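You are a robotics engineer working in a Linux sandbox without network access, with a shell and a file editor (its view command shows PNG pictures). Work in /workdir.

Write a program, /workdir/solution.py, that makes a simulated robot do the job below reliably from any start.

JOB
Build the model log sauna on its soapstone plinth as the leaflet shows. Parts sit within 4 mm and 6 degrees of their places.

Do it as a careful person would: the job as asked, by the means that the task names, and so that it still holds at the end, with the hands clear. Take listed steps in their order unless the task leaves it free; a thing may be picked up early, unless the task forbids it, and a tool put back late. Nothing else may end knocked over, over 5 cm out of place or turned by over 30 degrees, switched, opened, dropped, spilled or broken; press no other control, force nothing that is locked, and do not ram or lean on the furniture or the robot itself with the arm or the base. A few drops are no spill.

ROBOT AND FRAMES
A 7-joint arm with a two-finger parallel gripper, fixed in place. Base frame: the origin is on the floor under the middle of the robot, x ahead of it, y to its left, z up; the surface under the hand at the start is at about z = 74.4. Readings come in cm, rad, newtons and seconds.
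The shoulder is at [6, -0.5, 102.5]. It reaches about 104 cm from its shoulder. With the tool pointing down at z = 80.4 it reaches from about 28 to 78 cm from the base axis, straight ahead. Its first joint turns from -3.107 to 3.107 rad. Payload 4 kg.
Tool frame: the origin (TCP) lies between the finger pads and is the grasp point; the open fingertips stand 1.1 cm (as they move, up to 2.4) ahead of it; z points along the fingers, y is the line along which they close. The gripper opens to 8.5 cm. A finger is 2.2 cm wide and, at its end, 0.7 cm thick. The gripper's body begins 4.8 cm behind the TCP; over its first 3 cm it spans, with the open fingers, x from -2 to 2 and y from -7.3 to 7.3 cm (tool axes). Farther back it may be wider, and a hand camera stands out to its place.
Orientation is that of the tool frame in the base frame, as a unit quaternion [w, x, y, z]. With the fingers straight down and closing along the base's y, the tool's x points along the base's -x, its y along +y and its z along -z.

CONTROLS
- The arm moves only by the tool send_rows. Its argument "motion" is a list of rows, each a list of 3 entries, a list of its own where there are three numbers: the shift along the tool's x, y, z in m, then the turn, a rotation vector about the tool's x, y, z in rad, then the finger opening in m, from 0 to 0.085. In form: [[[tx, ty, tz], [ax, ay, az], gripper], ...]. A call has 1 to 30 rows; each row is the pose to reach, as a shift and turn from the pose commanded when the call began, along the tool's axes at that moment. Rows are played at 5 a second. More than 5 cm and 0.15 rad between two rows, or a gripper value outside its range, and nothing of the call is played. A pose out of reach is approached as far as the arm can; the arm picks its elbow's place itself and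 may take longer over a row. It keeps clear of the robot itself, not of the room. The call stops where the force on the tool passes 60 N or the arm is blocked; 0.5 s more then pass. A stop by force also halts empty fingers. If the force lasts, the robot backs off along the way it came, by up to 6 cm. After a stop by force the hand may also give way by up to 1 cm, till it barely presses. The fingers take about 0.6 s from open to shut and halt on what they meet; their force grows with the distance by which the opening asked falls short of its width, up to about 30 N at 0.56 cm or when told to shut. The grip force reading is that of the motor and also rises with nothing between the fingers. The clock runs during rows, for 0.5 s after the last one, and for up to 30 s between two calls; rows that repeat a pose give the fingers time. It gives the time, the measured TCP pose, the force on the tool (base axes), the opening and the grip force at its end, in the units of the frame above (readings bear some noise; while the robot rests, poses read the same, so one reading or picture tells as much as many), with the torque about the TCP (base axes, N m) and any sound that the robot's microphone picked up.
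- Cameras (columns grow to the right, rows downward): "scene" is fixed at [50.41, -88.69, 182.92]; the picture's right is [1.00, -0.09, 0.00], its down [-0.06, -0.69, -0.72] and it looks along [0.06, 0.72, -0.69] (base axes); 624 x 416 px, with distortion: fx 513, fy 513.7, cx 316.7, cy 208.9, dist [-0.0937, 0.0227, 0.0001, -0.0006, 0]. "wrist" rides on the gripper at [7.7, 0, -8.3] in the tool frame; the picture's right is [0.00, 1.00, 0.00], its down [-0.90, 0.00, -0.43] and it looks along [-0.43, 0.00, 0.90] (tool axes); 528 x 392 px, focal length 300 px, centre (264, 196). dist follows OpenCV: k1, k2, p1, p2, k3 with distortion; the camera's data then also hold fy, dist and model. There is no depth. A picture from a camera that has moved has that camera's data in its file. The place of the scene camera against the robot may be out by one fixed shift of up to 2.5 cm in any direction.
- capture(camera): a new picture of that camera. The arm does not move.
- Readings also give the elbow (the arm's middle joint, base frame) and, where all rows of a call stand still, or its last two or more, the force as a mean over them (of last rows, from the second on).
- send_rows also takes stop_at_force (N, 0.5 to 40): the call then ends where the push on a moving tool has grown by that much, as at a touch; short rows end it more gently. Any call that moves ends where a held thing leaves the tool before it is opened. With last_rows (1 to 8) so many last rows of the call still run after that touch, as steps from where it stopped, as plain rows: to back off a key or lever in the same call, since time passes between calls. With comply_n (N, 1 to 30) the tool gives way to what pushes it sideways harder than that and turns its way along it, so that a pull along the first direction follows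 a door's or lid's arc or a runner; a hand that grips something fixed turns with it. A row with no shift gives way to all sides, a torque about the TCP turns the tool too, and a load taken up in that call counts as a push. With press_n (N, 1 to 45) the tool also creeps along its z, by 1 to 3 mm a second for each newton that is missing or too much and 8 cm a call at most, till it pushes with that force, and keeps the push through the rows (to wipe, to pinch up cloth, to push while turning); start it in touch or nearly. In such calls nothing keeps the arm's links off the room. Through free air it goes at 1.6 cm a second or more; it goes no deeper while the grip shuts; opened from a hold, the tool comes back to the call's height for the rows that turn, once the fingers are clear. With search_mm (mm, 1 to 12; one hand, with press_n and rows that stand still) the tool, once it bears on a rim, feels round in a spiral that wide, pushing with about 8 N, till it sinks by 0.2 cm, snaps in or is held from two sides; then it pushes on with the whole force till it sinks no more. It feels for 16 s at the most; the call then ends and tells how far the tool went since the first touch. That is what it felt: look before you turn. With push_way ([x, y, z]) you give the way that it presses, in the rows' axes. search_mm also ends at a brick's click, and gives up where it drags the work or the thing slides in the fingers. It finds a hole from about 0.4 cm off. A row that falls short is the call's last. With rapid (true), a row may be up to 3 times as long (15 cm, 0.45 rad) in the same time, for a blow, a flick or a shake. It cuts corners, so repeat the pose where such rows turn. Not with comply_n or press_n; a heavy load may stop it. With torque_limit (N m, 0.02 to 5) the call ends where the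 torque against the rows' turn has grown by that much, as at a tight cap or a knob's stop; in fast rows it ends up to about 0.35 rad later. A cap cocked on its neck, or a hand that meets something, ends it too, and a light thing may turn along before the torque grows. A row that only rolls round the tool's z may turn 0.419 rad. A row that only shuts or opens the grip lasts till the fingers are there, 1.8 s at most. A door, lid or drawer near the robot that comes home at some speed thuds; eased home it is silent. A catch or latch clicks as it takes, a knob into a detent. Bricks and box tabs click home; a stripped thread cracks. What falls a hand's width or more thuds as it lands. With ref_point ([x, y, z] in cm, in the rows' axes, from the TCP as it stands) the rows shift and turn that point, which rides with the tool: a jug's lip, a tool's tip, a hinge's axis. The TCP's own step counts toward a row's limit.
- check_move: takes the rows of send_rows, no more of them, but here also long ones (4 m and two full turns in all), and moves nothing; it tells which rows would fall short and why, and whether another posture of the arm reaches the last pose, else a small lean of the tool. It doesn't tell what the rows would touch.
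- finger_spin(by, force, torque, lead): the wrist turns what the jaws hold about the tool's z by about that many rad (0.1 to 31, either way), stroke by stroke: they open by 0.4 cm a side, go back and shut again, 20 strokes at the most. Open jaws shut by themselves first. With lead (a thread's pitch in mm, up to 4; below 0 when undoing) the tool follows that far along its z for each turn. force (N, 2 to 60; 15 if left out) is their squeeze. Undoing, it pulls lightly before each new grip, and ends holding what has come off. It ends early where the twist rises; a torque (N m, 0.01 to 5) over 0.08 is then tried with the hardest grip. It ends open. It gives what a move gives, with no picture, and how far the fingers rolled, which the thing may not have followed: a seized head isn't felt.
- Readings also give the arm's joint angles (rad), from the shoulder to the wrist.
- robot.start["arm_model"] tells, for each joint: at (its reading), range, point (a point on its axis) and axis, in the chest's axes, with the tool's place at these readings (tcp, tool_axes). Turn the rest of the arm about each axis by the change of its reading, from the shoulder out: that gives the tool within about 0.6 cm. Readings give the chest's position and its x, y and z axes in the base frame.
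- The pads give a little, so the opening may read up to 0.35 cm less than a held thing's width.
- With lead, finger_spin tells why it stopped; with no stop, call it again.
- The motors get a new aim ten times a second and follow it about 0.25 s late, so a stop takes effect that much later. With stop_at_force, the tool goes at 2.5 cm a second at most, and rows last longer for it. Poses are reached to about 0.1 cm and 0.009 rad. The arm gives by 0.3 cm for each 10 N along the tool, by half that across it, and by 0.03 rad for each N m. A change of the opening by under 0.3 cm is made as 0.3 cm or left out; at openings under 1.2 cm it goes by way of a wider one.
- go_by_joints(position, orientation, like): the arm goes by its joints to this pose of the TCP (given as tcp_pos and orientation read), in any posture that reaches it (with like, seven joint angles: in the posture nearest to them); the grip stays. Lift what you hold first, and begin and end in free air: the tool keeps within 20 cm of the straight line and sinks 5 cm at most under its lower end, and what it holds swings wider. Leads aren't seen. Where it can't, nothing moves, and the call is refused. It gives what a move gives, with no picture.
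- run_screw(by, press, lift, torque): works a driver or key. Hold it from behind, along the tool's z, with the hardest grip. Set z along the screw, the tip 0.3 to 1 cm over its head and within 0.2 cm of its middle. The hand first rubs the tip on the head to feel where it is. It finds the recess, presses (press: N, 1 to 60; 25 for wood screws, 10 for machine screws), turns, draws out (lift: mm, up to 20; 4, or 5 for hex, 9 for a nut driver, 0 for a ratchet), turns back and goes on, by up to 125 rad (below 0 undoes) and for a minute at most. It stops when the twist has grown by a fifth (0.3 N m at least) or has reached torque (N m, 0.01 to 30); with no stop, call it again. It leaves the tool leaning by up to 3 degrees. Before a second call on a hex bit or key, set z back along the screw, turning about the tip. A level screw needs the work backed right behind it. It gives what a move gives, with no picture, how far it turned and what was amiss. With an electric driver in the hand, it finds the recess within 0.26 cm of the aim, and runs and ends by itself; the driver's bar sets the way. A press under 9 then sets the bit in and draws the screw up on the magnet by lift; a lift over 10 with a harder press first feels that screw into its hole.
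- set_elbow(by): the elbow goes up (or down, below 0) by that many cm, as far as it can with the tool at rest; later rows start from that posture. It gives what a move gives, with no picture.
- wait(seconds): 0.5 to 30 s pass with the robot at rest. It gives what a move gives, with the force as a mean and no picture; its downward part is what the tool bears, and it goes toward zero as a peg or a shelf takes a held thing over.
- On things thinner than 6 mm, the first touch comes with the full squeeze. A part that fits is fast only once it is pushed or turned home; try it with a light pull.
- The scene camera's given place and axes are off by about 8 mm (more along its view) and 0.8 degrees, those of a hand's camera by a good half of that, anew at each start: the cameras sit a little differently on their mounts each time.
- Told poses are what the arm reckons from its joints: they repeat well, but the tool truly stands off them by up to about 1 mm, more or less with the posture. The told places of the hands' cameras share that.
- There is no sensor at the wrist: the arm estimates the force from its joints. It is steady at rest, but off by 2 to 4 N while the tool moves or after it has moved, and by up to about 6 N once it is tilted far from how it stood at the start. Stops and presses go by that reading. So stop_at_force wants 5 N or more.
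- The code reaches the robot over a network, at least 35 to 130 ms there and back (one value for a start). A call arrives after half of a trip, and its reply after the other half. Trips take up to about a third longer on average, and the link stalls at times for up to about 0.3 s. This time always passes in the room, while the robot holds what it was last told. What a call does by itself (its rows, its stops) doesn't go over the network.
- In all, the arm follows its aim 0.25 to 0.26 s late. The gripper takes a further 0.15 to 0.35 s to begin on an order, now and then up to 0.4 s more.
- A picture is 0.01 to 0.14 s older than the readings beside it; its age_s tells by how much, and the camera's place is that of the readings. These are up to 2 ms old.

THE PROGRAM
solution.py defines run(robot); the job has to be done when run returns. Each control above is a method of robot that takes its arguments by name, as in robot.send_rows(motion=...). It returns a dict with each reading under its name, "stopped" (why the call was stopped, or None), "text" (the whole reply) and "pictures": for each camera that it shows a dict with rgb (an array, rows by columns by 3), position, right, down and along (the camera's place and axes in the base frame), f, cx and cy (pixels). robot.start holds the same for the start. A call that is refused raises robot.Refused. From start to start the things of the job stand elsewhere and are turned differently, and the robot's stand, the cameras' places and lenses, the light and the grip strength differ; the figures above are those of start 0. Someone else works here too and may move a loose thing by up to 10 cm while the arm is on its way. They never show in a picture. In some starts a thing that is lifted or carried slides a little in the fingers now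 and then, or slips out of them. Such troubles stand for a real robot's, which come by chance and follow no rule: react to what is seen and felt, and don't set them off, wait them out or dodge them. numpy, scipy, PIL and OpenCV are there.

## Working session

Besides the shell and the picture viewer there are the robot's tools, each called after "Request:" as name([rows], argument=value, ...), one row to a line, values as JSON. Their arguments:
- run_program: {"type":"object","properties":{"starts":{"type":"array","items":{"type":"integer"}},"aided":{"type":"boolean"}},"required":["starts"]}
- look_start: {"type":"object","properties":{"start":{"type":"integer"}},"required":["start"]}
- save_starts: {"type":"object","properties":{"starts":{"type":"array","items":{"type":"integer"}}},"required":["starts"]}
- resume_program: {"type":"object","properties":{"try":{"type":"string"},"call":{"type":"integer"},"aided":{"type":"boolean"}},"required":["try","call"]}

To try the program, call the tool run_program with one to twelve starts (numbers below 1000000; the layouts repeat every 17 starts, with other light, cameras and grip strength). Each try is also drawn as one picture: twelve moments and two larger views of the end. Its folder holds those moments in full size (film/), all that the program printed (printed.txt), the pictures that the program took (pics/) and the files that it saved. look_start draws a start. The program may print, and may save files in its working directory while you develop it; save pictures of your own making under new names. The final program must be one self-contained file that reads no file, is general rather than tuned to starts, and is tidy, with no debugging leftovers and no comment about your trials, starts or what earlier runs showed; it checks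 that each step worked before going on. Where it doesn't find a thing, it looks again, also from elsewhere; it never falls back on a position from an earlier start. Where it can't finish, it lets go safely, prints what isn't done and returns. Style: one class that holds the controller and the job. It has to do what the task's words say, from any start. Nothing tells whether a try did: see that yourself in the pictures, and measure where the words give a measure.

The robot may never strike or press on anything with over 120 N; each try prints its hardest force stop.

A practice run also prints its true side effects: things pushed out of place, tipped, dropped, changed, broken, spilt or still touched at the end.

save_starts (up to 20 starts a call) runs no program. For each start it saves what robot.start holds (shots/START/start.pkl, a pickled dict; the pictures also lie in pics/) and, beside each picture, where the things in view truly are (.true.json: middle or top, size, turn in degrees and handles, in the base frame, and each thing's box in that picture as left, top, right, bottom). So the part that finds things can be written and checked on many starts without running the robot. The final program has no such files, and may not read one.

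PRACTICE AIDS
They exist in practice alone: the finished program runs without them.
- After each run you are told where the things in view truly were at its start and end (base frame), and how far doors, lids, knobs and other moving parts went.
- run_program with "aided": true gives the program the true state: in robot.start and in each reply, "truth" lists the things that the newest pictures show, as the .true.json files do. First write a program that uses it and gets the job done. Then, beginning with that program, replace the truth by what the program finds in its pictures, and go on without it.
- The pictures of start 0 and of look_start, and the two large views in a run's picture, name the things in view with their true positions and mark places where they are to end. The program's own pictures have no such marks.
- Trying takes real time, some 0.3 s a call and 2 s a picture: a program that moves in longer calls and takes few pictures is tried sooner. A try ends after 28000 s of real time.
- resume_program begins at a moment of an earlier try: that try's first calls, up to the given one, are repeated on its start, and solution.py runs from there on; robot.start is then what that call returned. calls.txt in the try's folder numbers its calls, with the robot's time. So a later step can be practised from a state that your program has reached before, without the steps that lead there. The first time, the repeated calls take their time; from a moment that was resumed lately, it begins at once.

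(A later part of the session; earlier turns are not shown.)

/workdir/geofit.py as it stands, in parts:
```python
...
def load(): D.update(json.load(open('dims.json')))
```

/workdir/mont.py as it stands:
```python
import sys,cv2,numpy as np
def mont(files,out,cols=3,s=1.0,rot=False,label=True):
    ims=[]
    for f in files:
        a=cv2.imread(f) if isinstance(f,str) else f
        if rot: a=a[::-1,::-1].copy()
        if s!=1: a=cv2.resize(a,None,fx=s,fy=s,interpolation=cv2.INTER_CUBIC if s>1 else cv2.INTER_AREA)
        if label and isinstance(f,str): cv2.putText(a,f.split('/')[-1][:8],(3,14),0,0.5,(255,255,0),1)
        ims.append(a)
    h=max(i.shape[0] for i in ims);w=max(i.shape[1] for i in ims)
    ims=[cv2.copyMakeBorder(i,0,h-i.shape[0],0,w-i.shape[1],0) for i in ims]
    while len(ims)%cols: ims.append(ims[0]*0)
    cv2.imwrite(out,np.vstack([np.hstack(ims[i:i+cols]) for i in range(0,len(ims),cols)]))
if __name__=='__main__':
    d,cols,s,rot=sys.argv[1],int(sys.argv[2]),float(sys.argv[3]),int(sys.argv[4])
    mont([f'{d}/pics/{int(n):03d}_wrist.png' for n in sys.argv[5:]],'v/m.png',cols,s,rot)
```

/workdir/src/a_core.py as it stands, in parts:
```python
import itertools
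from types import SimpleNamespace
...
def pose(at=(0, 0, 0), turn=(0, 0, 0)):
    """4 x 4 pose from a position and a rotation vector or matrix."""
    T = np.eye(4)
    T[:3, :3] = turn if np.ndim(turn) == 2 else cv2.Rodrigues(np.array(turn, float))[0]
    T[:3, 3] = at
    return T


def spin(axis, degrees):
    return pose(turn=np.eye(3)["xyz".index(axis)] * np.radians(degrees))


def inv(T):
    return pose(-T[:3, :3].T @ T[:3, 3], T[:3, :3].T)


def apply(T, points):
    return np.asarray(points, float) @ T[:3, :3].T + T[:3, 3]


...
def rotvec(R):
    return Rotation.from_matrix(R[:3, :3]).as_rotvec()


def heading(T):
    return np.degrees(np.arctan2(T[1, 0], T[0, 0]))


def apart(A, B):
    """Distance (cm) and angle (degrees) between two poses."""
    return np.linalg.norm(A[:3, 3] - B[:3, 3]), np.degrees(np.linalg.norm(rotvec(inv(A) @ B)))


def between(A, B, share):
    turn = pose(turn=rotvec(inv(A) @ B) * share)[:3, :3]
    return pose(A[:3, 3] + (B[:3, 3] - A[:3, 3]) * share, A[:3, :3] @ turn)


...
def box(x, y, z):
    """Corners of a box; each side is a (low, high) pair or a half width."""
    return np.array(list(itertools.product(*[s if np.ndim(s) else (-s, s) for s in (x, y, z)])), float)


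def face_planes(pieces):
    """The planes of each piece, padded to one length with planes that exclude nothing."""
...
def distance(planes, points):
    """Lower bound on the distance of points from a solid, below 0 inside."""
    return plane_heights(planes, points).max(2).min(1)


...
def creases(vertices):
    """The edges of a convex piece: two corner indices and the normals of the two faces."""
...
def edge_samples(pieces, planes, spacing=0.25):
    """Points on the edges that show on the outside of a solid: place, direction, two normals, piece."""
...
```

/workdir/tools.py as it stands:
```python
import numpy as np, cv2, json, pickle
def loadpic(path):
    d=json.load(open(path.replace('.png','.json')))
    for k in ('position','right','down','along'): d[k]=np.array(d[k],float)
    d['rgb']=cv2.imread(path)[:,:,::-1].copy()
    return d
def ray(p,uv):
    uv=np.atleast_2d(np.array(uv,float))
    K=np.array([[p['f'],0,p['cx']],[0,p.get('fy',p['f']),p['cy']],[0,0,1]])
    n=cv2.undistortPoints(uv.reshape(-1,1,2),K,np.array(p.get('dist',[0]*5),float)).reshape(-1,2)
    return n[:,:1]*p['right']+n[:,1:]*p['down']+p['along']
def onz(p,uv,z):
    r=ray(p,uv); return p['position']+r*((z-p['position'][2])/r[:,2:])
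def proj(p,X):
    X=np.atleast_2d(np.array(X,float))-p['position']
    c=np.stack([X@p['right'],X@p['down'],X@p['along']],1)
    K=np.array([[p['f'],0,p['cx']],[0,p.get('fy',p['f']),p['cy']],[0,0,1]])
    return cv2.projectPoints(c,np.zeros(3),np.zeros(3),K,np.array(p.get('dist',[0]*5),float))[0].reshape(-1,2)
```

View /workdir/v/m.png

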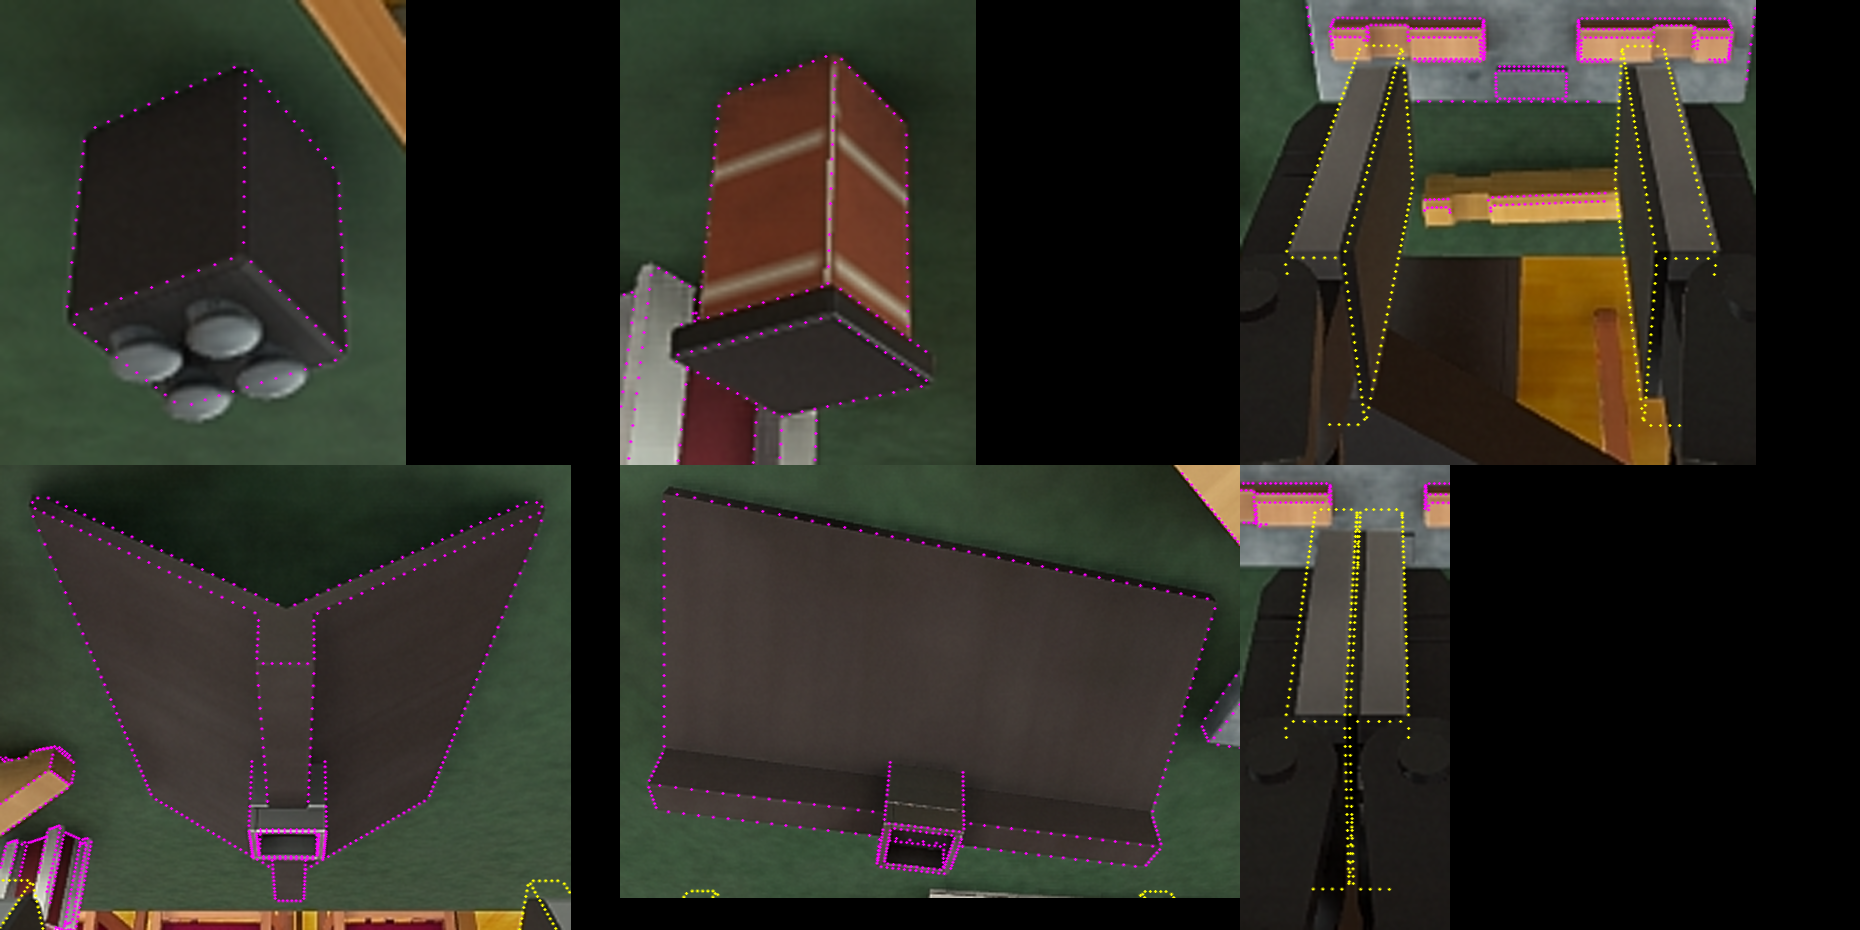

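```bash
cd /workdir
cat > src/b_kit.py <<'E'


def solid(pieces, colour=None, turns=2, flips=False):
    """A rigid shape. It looks the same after 1 / turns of a turn about z and, with flips, upside down."""
    planes = face_planes(pieces)
    corners = np.vstack(pieces)
    wire = np.vstack([np.linspace(v[i], v[j], 2 + int(np.linalg.norm(v[j] - v[i]) / 0.6))
                      for v in pieces for i, j, _, _ in creases(v)])
    same = [spin("z", 360 * k / turns) @ spin("x", 180 * f) for f in range(1 + flips) for k in range(turns)]
    return SimpleNamespace(pieces=pieces, planes=planes, corners=corners, low=corners.min(0), high=corners.max(0),
                           wire=np.unique(wire.round(3), axis=0), colour=colour, same=same,
                           edges=edge_samples(pieces, planes) if colour else None)


def room_between(a, A, b, B, cap):
    """Free room between the solid a at A and the solid b at B, told up to cap; below 0 they overlap."""
    room = cap
    for first, second, T in ((a, b, inv(B) @ A), (b, a, inv(A) @ B)):
        points = apply(T, first.wire)
        near = points[((points > second.low - cap) & (points < second.high + cap)).all(1)]
        if len(near):
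            room = min(room, float(distance(second.planes, near).min()))
    return room


# ---------------------------------------------------------------- the kit (cm; origin under a part's middle)

FLOOR = 1.4                 # top of the plinth's slab
WALL_X, WALL_Y = 6.8, 4.5   # the walls' middle planes, from the middle of the house
COURSE = 1.3                # rise from one layer of logs to the next
NOTCH = 0.98                # half the width of a notch
HEARTH = (2.8, 0.8)         # middle of the red frame that takes the stove
SOCKET_FLOOR = 6.87         # where the chimney stands, over the roof's eaves


def log_pieces(x0, x1, notches, half=False):
    """A chamfered log with notches above and below, or the upper half of one."""
    top = 1.27 if half else 2.5
    cuts = [x0] + [x + s * NOTCH for x in notches for s in (-1, 1)] + [x1]
    pieces = [box((x - NOTCH, x + NOTCH), 0.9, (0 if half else 0.6, top - 0.6)) for x in notches]
    for a, b in zip(cuts[::2], cuts[1::2]):
        pieces.append(np.vstack([box((a, b), 0.9, (0 if half else 0.29, top - 0.29)),
                                 box((a + 0.1, b - 0.1), 0.6, (top,) if half else (0, top))]))
    return pieces


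def frame_pieces(outer, inner, z):
    return [box(outer, (inner, outer), z) * (1, s, 1) for s in (1, -1)] + \
           [box((inner, outer), inner, z) * (s, 1, 1) for s in (1, -1)]


def kit_shapes():
    front = log_pieces(-9.5, -2.29, [-WALL_X], True) + log_pieces(2.29, 9.5, [WALL_X], True)
    plinth = [box(10.76, (-8.44, 7.95), (0, FLOOR)), box(1.75, (-8, -6.33), (FLOOR, FLOOR + 0.39))]
    plinth += [v + (0, WALL_Y, FLOOR) for v in log_pieces(-9.5, 9.5, [-WALL_X, WALL_X], True)]
    plinth += [v + (0, -WALL_Y, FLOOR) for v in front]
    plinth += [v + (*HEARTH, FLOOR) for v in frame_pieces(1.81, 1.52, (0, 0.6))]

    flange = np.vstack([box((1.6, 2.9), (0.98, 1.33), (0.4, 6.04)), box((1.6, 2.9), (1.1, 1.33), (0, 6.44))])
    door = [box(1.6, 0.6, (0, 6.42))] + [box((1.6, 2.2), 0.98, (0, 6.42)) * (s, 1, 1) for s in (1, -1)]
    door += [flange * (s, t, 1) for s in (1, -1) for t in (1, -1)]

    cuts = [-7, -WALL_Y - NOTCH, -WALL_Y + NOTCH, WALL_Y - NOTCH, WALL_Y + NOTCH, 7]
    gable = [np.vstack([box(7, 0.9, (0.6, 1.67)), box((0,), 0.9, (5.86,))])]
    gable += [np.vstack([box((a, b), 0.9, (0.29, 0.6)), box((a + 0.1, b - 0.1), 0.6, (0,))])
              for a, b in zip(cuts[::2], cuts[1::2])]

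    slope = np.vstack([box(10, (7.91,), (0,)), box(10, (0,), (4.85,))])
    roof = [np.vstack([slope, slope + (0, 0.31, 0.52)]) * (1, s, 1) for s in (1, -1)]
    roof += [box(10, 0.78, (4.9, SOCKET_FLOOR)), box(1.48, 1.48, (4.3, SOCKET_FLOOR))]
    roof += frame_pieces(1.48, 1.2, (SOCKET_FLOOR, 7.85))

    board = np.vstack([box(19.5, (-7, -6.6), (0,)), box(19.5, (7, 7.4), (26,))])
    return {
        "plinth": solid(plinth, "stone", turns=1),
        "leaflet": solid([board, box(19.5, (-6.6, 9), (0, 0.3))], "stone", turns=1),
        "long log": solid(log_pieces(-9.5, 9.5, [-WALL_X, WALL_X]), "wood", flips=True),
        "short log": solid(log_pieces(-7, 7, [-WALL_Y, WALL_Y]), "wood", flips=True),
        "stub log": solid(log_pieces(-3.6, 3.6, [0.9]), "wood", turns=1, flips=True),
        "gable": solid(gable, "wood"),
        "roof": solid(roof, "dark"),
        "door": solid(door, "paint"),
        "stove": solid([box(1.37, 1.37, (0, 3.29))], "dark", turns=4),
        "chimney": solid([box(1.07, 1.07, (0, 4)), box(1.32, 1.32, (4, 4.45))], "dark", turns=4),
    }


SHAPES = kit_shapes()


def leaflet_steps():
    """The leaflet's parts in its order: step number, kind, and pose on the plinth."""
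    def layer(k):
        return FLOOR + COURSE * k - 1.25

    def ends(step, kind, k):
        return [(step, kind, pose((s * WALL_X, 0, layer(k))) @ spin("z", 90)) for s in (-1, 1)]

    def sides(step, k):
        return [(step, "stub log", pose((-5.9, -WALL_Y, layer(k))) @ spin("z", 180)),
                (step, "stub log", pose((5.9, -WALL_Y, layer(k)))),
                (step, "long log", pose((0, WALL_Y, layer(k))))]

    eaves = layer(7) + 5.86 - 4.85
    return [(2, "stove", pose((*HEARTH, FLOOR))), (2, "door", pose((0, -WALL_Y, FLOOR))),
            *ends(3, "short log", 1), *sides(4, 2), *ends(5, "short log", 3), *sides(6, 4),
            *ends(7, "short log", 5), *[(8, "long log", pose((0, s * WALL_Y, layer(6)))) for s in (1, -1)],
            *ends(9, "gable", 7), (10, "roof", pose((0, 0, eaves))),
            (11, "chimney", pose((0, 0, eaves + SOCKET_FLOOR)))]


# ---------------------------------------------------------------- the hand (cm, tool frame)

MOUNT = pose((7.7, 0, -8.28), np.array([[0, 1, 0], [-0.9027, 0, -0.4303], [-0.4303, 0, 0.9027]]).T)


def fingertip(gap):
    """How far the fingertips stand ahead of the TCP at this opening."""
    return 1.1 + 5.715 * (np.sqrt(1 - (gap / 11.43 - 0.103) ** 2) - 0.768)


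@functools.lru_cache(maxsize=None)
def hand_shape(gap):
    """Pads, fingers and links (the pieces that the hand's camera sees), then body, camera and wrist."""
    y, z = gap / 2, fingertip(gap)
    pad = box(1.1, (y, y + 0.72), (z - 3.8, z))
    finger = np.vstack([box(0.8, (y + 0.6, y + 1.35), (z - 0.5,)), box(0.8, (y + 0.6, y + 1.6), (z - 2.4,)),
                        box(0.8, (y + 0.6, y + 2.2), (z - 4,))])
    knuckle = np.vstack([box(1.95, (y + 0.1, y + 1.5), (z - 3.9,)), box(1.95, (0.4, 2.2), (-8,))])
    link = np.vstack([box(1.4, (y + 1, y + 3.4), (z - 4.2,)), box(1.4, (3.5, 7.3), (-8,))])
    pieces = [v * (1, s, 1) for v in (pad, finger, knuckle, link) for s in (1, -1)]
    return solid(pieces + [box(3.8, 4.4, (-14, -7.5)), box((3, 10.5), 4.6, (-14, -7.2)),
                           box((-7.5, 9), 4.8, (-20, -11.5)), box(4.8, 4.8, (-35, -20))])
E
sed -i 's/^import itertools/import functools\nimport itertools/' src/a_core.py
cat > src/d_arm.py <<'E'


# ---------------------------------------------------------------- controller and job

class SaunaBuilder:
    """Finds the kit with the hand's camera and builds the sauna, part by part."""

    def __init__(self, robot):
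        self.robot = robot
        self.note(robot.start)
        model = robot.start["arm_model"]
        joints = np.array(model["point"] + [model["tcp"]]) + robot.start["chest position"]
        self.shoulder = np.r_[joints[0, :2], joints[1, 2]]
        self.upper_arm, self.forearm, self.hand_length = np.linalg.norm(np.diff(joints[1::2], axis=0), axis=1)
        self.span = self.upper_arm + self.forearm - 1.1
        self.limits = np.array(model["range"])
        self.grip = min(self.gap, 8.5)      # the opening last asked for
        self.mount_error = np.eye(4)        # of the hand's camera, found by calibrate()
        self.table = 74.4                   # nominal until calibrate() has measured it
        self.mat = None                     # outline of the green mat
        self.plinth = None
        self.loose = []                     # what is known to lie on the mat
        self.built = []                     # what sits on the plinth
        self.held = None                    # the part in the fingers

    # ------------------------------------------------------------ arm

    def note(self, reply):
        w, x, y, z = reply["orientation"]
        self.tool = pose(reply["tcp_pos"], Rotation.from_quat([x, y, z, w]).as_matrix())
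        self.gap = reply["finger_gap"]
        self.reply = reply

    def wrist(self, T):
        return T[:3, 3] - T[:3, 2] * self.hand_length - self.shoulder

    def joints_for(self, T, margin=0.2):
        """The elbow-up posture for a tool pose, or None where the arm can't take it with ease."""
        w, a, b = self.wrist(T), self.upper_arm, self.forearm
        d = np.linalg.norm(w)
        if not 30 < d <= self.span + 0.3 * (margin < 0.2):
            return None
        base = np.arctan2(w[1], w[0])
        elbow = np.arccos((d * d - a * a - b * b) / (2 * a * b))
        lift = np.arccos(w[2] / d) - np.arctan2(b * np.sin(elbow), a + b * np.cos(elbow))
        R = inv(pose(turn=(0, 0, base)) @ pose(turn=(0, lift + elbow, 0))) @ T
        q = np.array([base, lift, 0, elbow, -np.arctan2(R[1, 2], R[0, 2]), np.arccos(np.clip(R[2, 2], -1, 1)),
                      np.arctan2(R[2, 1], R[2, 0])])
        easy = q[5] > margin and abs(q[4]) < 2.2 - margin
        return q if easy and np.all((q > self.limits[:, 0] + margin) & (q < self.limits[:, 1] - margin)) else None

    def drawn_in(self, T, radius=np.inf):
        """T, shifted level toward the shoulder till the wrist is within reach and within that radius."""
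        w = self.wrist(T)
        out = np.hypot(w[0], w[1])
        excess = max(0, out - min(radius, np.sqrt((self.span - 0.05) ** 2 - w[2] ** 2)))
        return pose((*(-w[:2] * excess / out), 0)) @ T

    def bearing(self, point):
        return np.degrees(np.arctan2(*(np.asarray(point)[:2] - self.shoulder[:2])[::-1]))

    @staticmethod
    def line(A, B, step=3.0):
        length, angle = apart(A, B)
        count = int(max(length / step, angle / 7)) + 1
        return [between(A, B, (i + 1) / count) for i in range(count)]

    def swing(self, A, B):
        """Poses from A to B round the robot's axis, the hand rolling the way that its last joint allows."""
        def parameters(T):
            w = self.wrist(T)
            base = np.arctan2(w[1], w[0])
            R = pose(turn=(0, 0, -base)) @ T
            tilt = np.cross((0, 0, -1), R[:3, 2])
            tilt *= np.arccos(np.clip(-R[2, 2], -1, 1)) / max(np.linalg.norm(tilt), 1e-9)
            return np.array([base, np.hypot(w[0], w[1]), T[2, 3], *tilt[:2], heading(pose(turn=-tilt) @ R)])

        def tool(base, out, z, tilt_x, tilt_y, roll):
            T = pose(turn=(0, 0, base)) @ pose((out, 0, 0), (tilt_x, tilt_y, 0)) @ spin("z", roll) @ spin("x", 180)
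            T[:3, 3] = *(self.shoulder + T[:3, 3] + T[:3, 2] * self.hand_length)[:2], z
            return self.drawn_in(T)

        a, b = parameters(A), parameters(B)
        rough = [tool(*v) for v in np.linspace(a, b, 9)]
        length, angle = 8 * np.max([apart(p, q) for p, q in zip(rough, rough[1:])], axis=0)
        time = np.linspace(0, 1, int(max(length / 3.2, angle / 5.8)) + 3)[1:-1]
        return [tool(*(a + (b - a) * s)) for s in time - 0.06 * np.sin(2 * np.pi * time)] + [B]

    def play(self, path, **options):
        """Sends the tool through these poses. False where the robot stopped it on the way."""
        for first in range(0, len(path), 30):
            back = inv(self.tool)
            rows = [[(T[:3, 3] / 100).tolist(), rotvec(T).tolist(), self.grip / 100]
                    for T in (back @ T for T in path[first:first + 30])]
            self.note(self.robot.send_rows(motion=rows, **options))
            if self.reply["stopped"]:
                return False
        return True

    def move(self, T, step=3.0, **options):
        return self.play(self.line(self.tool, T, step), **options)

    def set_grip(self, opening):
        self.grip = float(np.clip(opening, 0, 8.5))
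        self.play([self.tool] * 2)

    def jump(self, T):
        """Goes by the joints, which also puts the elbow back on top."""
        x, y, z, w = Rotation.from_matrix(T[:3, :3]).as_quat().tolist()
        self.note(self.robot.go_by_joints(position=T[:3, 3].tolist(), orientation=[w, x, y, z],
                                          like=self.joints_for(T, 0.05).tolist()))

    @staticmethod
    def aimed(target, side, lean, way):
        """Tool pose whose camera, on that side (degrees) of the hand, faces the target from so far."""
        T = spin("z", side) @ spin("x", 180) @ spin("y", lean)
        T[:3, 3] = np.asarray(target) - apply(T @ MOUNT, (0, 0, way))
        return T
E
cat src/a_core.py src/b_kit.py src/d_arm.py - > solution.py <<'E'

import pickle
def run(robot):
    b=SaunaBuilder(robot); log=[]
    def snap(name):
        c=robot.capture(camera='wrist'); log.append(dict(name=name,pic=c['pictures']['wrist'],gap=b.gap))
    def go(T):
        q=b.joints_for(T)
        if q is None: print('unreachable'); return False
        P=b.swing(b.tool,T)
        if all(b.joints_for(X,0.05) is not None for X in P) and np.abs(b.joints_for(P[0],0.05)-b.reply['joint angles']).max()<0.6: b.play(P+[T]); k='rows'
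        else: b.jump(T); k='jump'
        print(k,b.reply['time'],np.round(apart(T,b.tool),2),np.round(q,2),b.reply['joint angles'],b.reply['stopped'],'out of' in b.reply['text'])
        return True
    pl=[t for t in robot.start['truth'] if 'plinth' in t['name']][0]['centre']; a0=b.bearing(pl)
    b.move(pose((*b.tool[:2,3],105),b.tool[:3,:3]))
    for r,angs in ((47,np.linspace(-48,56,5)),(76,np.linspace(54,-50,7))):
        for a in angs:
            a+=0.5*(a0+38)
            t=b.shoulder+r*np.array([np.cos(np.radians(a)),np.sin(np.radians(a)),0]); t[2]=b.table
            if go(b.aimed(t,a,22,41)): snap('survey')
    for s,l,d in ((0,25,27),(75,0,24),(150,-10,25),(-75,-10,25),(-150,5,24)):
        if go(b.aimed((pl[0],pl[1],76),a0+s,l,d)): snap('cal')
    pickle.dump((log,robot.start),open('log.pkl','wb'))
E
python3 - <<'E'
import pickle,time
t=time.time()
exec(open('/workdir/solution.py').read())
print(time.time()-t,{k:(len(s.edges),len(s.wire),s.planes.shape) for k,s in SHAPES.items()},len(hand_shape(3.0).wire))
L=pickle.load(open('runs/005_start30/log.pkl','rb'))
b=SaunaBuilder(SimpleNamespace(start=pickle.load(open('shots/0/start.pkl','rb'))))
print(b.upper_arm,b.forearm,b.hand_length,b.shoulder)
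for l in L[3:7]:
    print(np.round(b.joints_for(pose(l['p'],l['R']),0.05),2),l['last']['joint angles'])
from mont import mont
C=MOUNT@pose((.38,.032,.484),np.radians([-.086,-.181,-.041]))
ims=[]
for i in (7,9,11):
    a=L[i]['pic']['rgb'][:,:,::-1].copy(); a=(255*(a/255)**.55).astype(np.uint8)
    for v in hand_shape(round(L[i]['last']['finger_gap'],1)).pieces[:8]:
        c=apply(inv(C),v);uv=c[:,:2]/c[:,2:]*299.5+[263.5,195.5]
        cv2.polylines(a,[cv2.convexHull(uv.round().astype(np.int32))],True,(0,255,255))
    ims.append(a[220:])
mont(ims,'v/m.png',2,1.8)
import json
for i in range(17):
    t=[x for x in json.load(open(f'shots/{i}/pics/000_scene.true.json'))['things'] if ' log' in x['name']]
    P=[pose(x['centre'])@spin('z',x['yaw']) for x in t]
    print(i,np.sort([room_between(SHAPES[t[a]['name']],P[a],SHAPES[t[c]['name']],P[c],3) for a in range(14) for c in range(a)])[:5].round(1),end=' ')
E
```

```text
0.3699941635131836 {'plinth': (1544, 960, (17, 10, 4)), 'leaflet': (550, 769, (2, 6, 4)), 'long log': (632, 408, (5, 14, 4)), 'short log': (568, 344, (5, 14, 4)), 'stub log': (356, 192, (3, 14, 4)), 'gable': (373, 289, (4, 10, 4)), 'roof': (724, 677, (8, 6, 4)), 'door': (616, 452, (7, 8, 4)), 'stove': (140, 60, (1, 6, 4)), 'chimney': (232, 96, (2, 6, 4))} 1304
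42.08299656630929 31.450750388504243 30.95001615508464 [ 6.0000e+00 -1.0000e-02  1.0246e+02]
[ 0.63  0.71  0.    1.32  0.1   1.26 -2.59] [0.651, 0.705, 0.042, 1.323, 0.075, 1.257, -2.566]
[ 0.52  0.71  0.    1.32 -0.1   1.26  2.57] [0.483, 0.707, -0.066, 1.325, -0.058, 1.251, 2.539]
[1.07 0.76 0.   1.42 0.52 1.21 0.95] [1.058, 0.764, -0.017, 1.424, 0.536, 1.213, 0.941]
[ 0.2   0.38  0.    2.25 -1.22  0.41 -1.17] [0.148, 0.384, -0.059, 2.25, -1.211, 0.387, -1.175]
0 [1.5 1.5 1.5 1.7 1.9] 1 [1.9 2.  2.3 2.5 2.5] 2 [1.6 1.9 1.9 2.  2.1] 3 [1.7 1.7 1.8 2.1 2.4] 4 [1.5 1.5 1.7 1.8 1.9] 5 [1.9 2.  2.1 2.2 2.2] 6 [1.4 1.5 1.5 2.5 2.9] 7 [1.5 1.6 2.  2.  2.1] 8 [1.9 2.1 2.2 2.3 2.5] 9 [1.5 1.5 2.  2.  2.2] 10 [1.6 1.9 2.3 2.4 2.8] 11 [1.6 1.8 2.3 2.4 2.5] 12 [1.2 1.5 1.9 2.1 2.7] 13 [1.6 1.8 2.2 2.2 2.3] 14 [1.5 1.6 1.8 1.9 1.9] 15 [1.4 1.7 2.2 2.2 2.8] 16 [1.1 1.6 1.7 1.8 1.9] 
```

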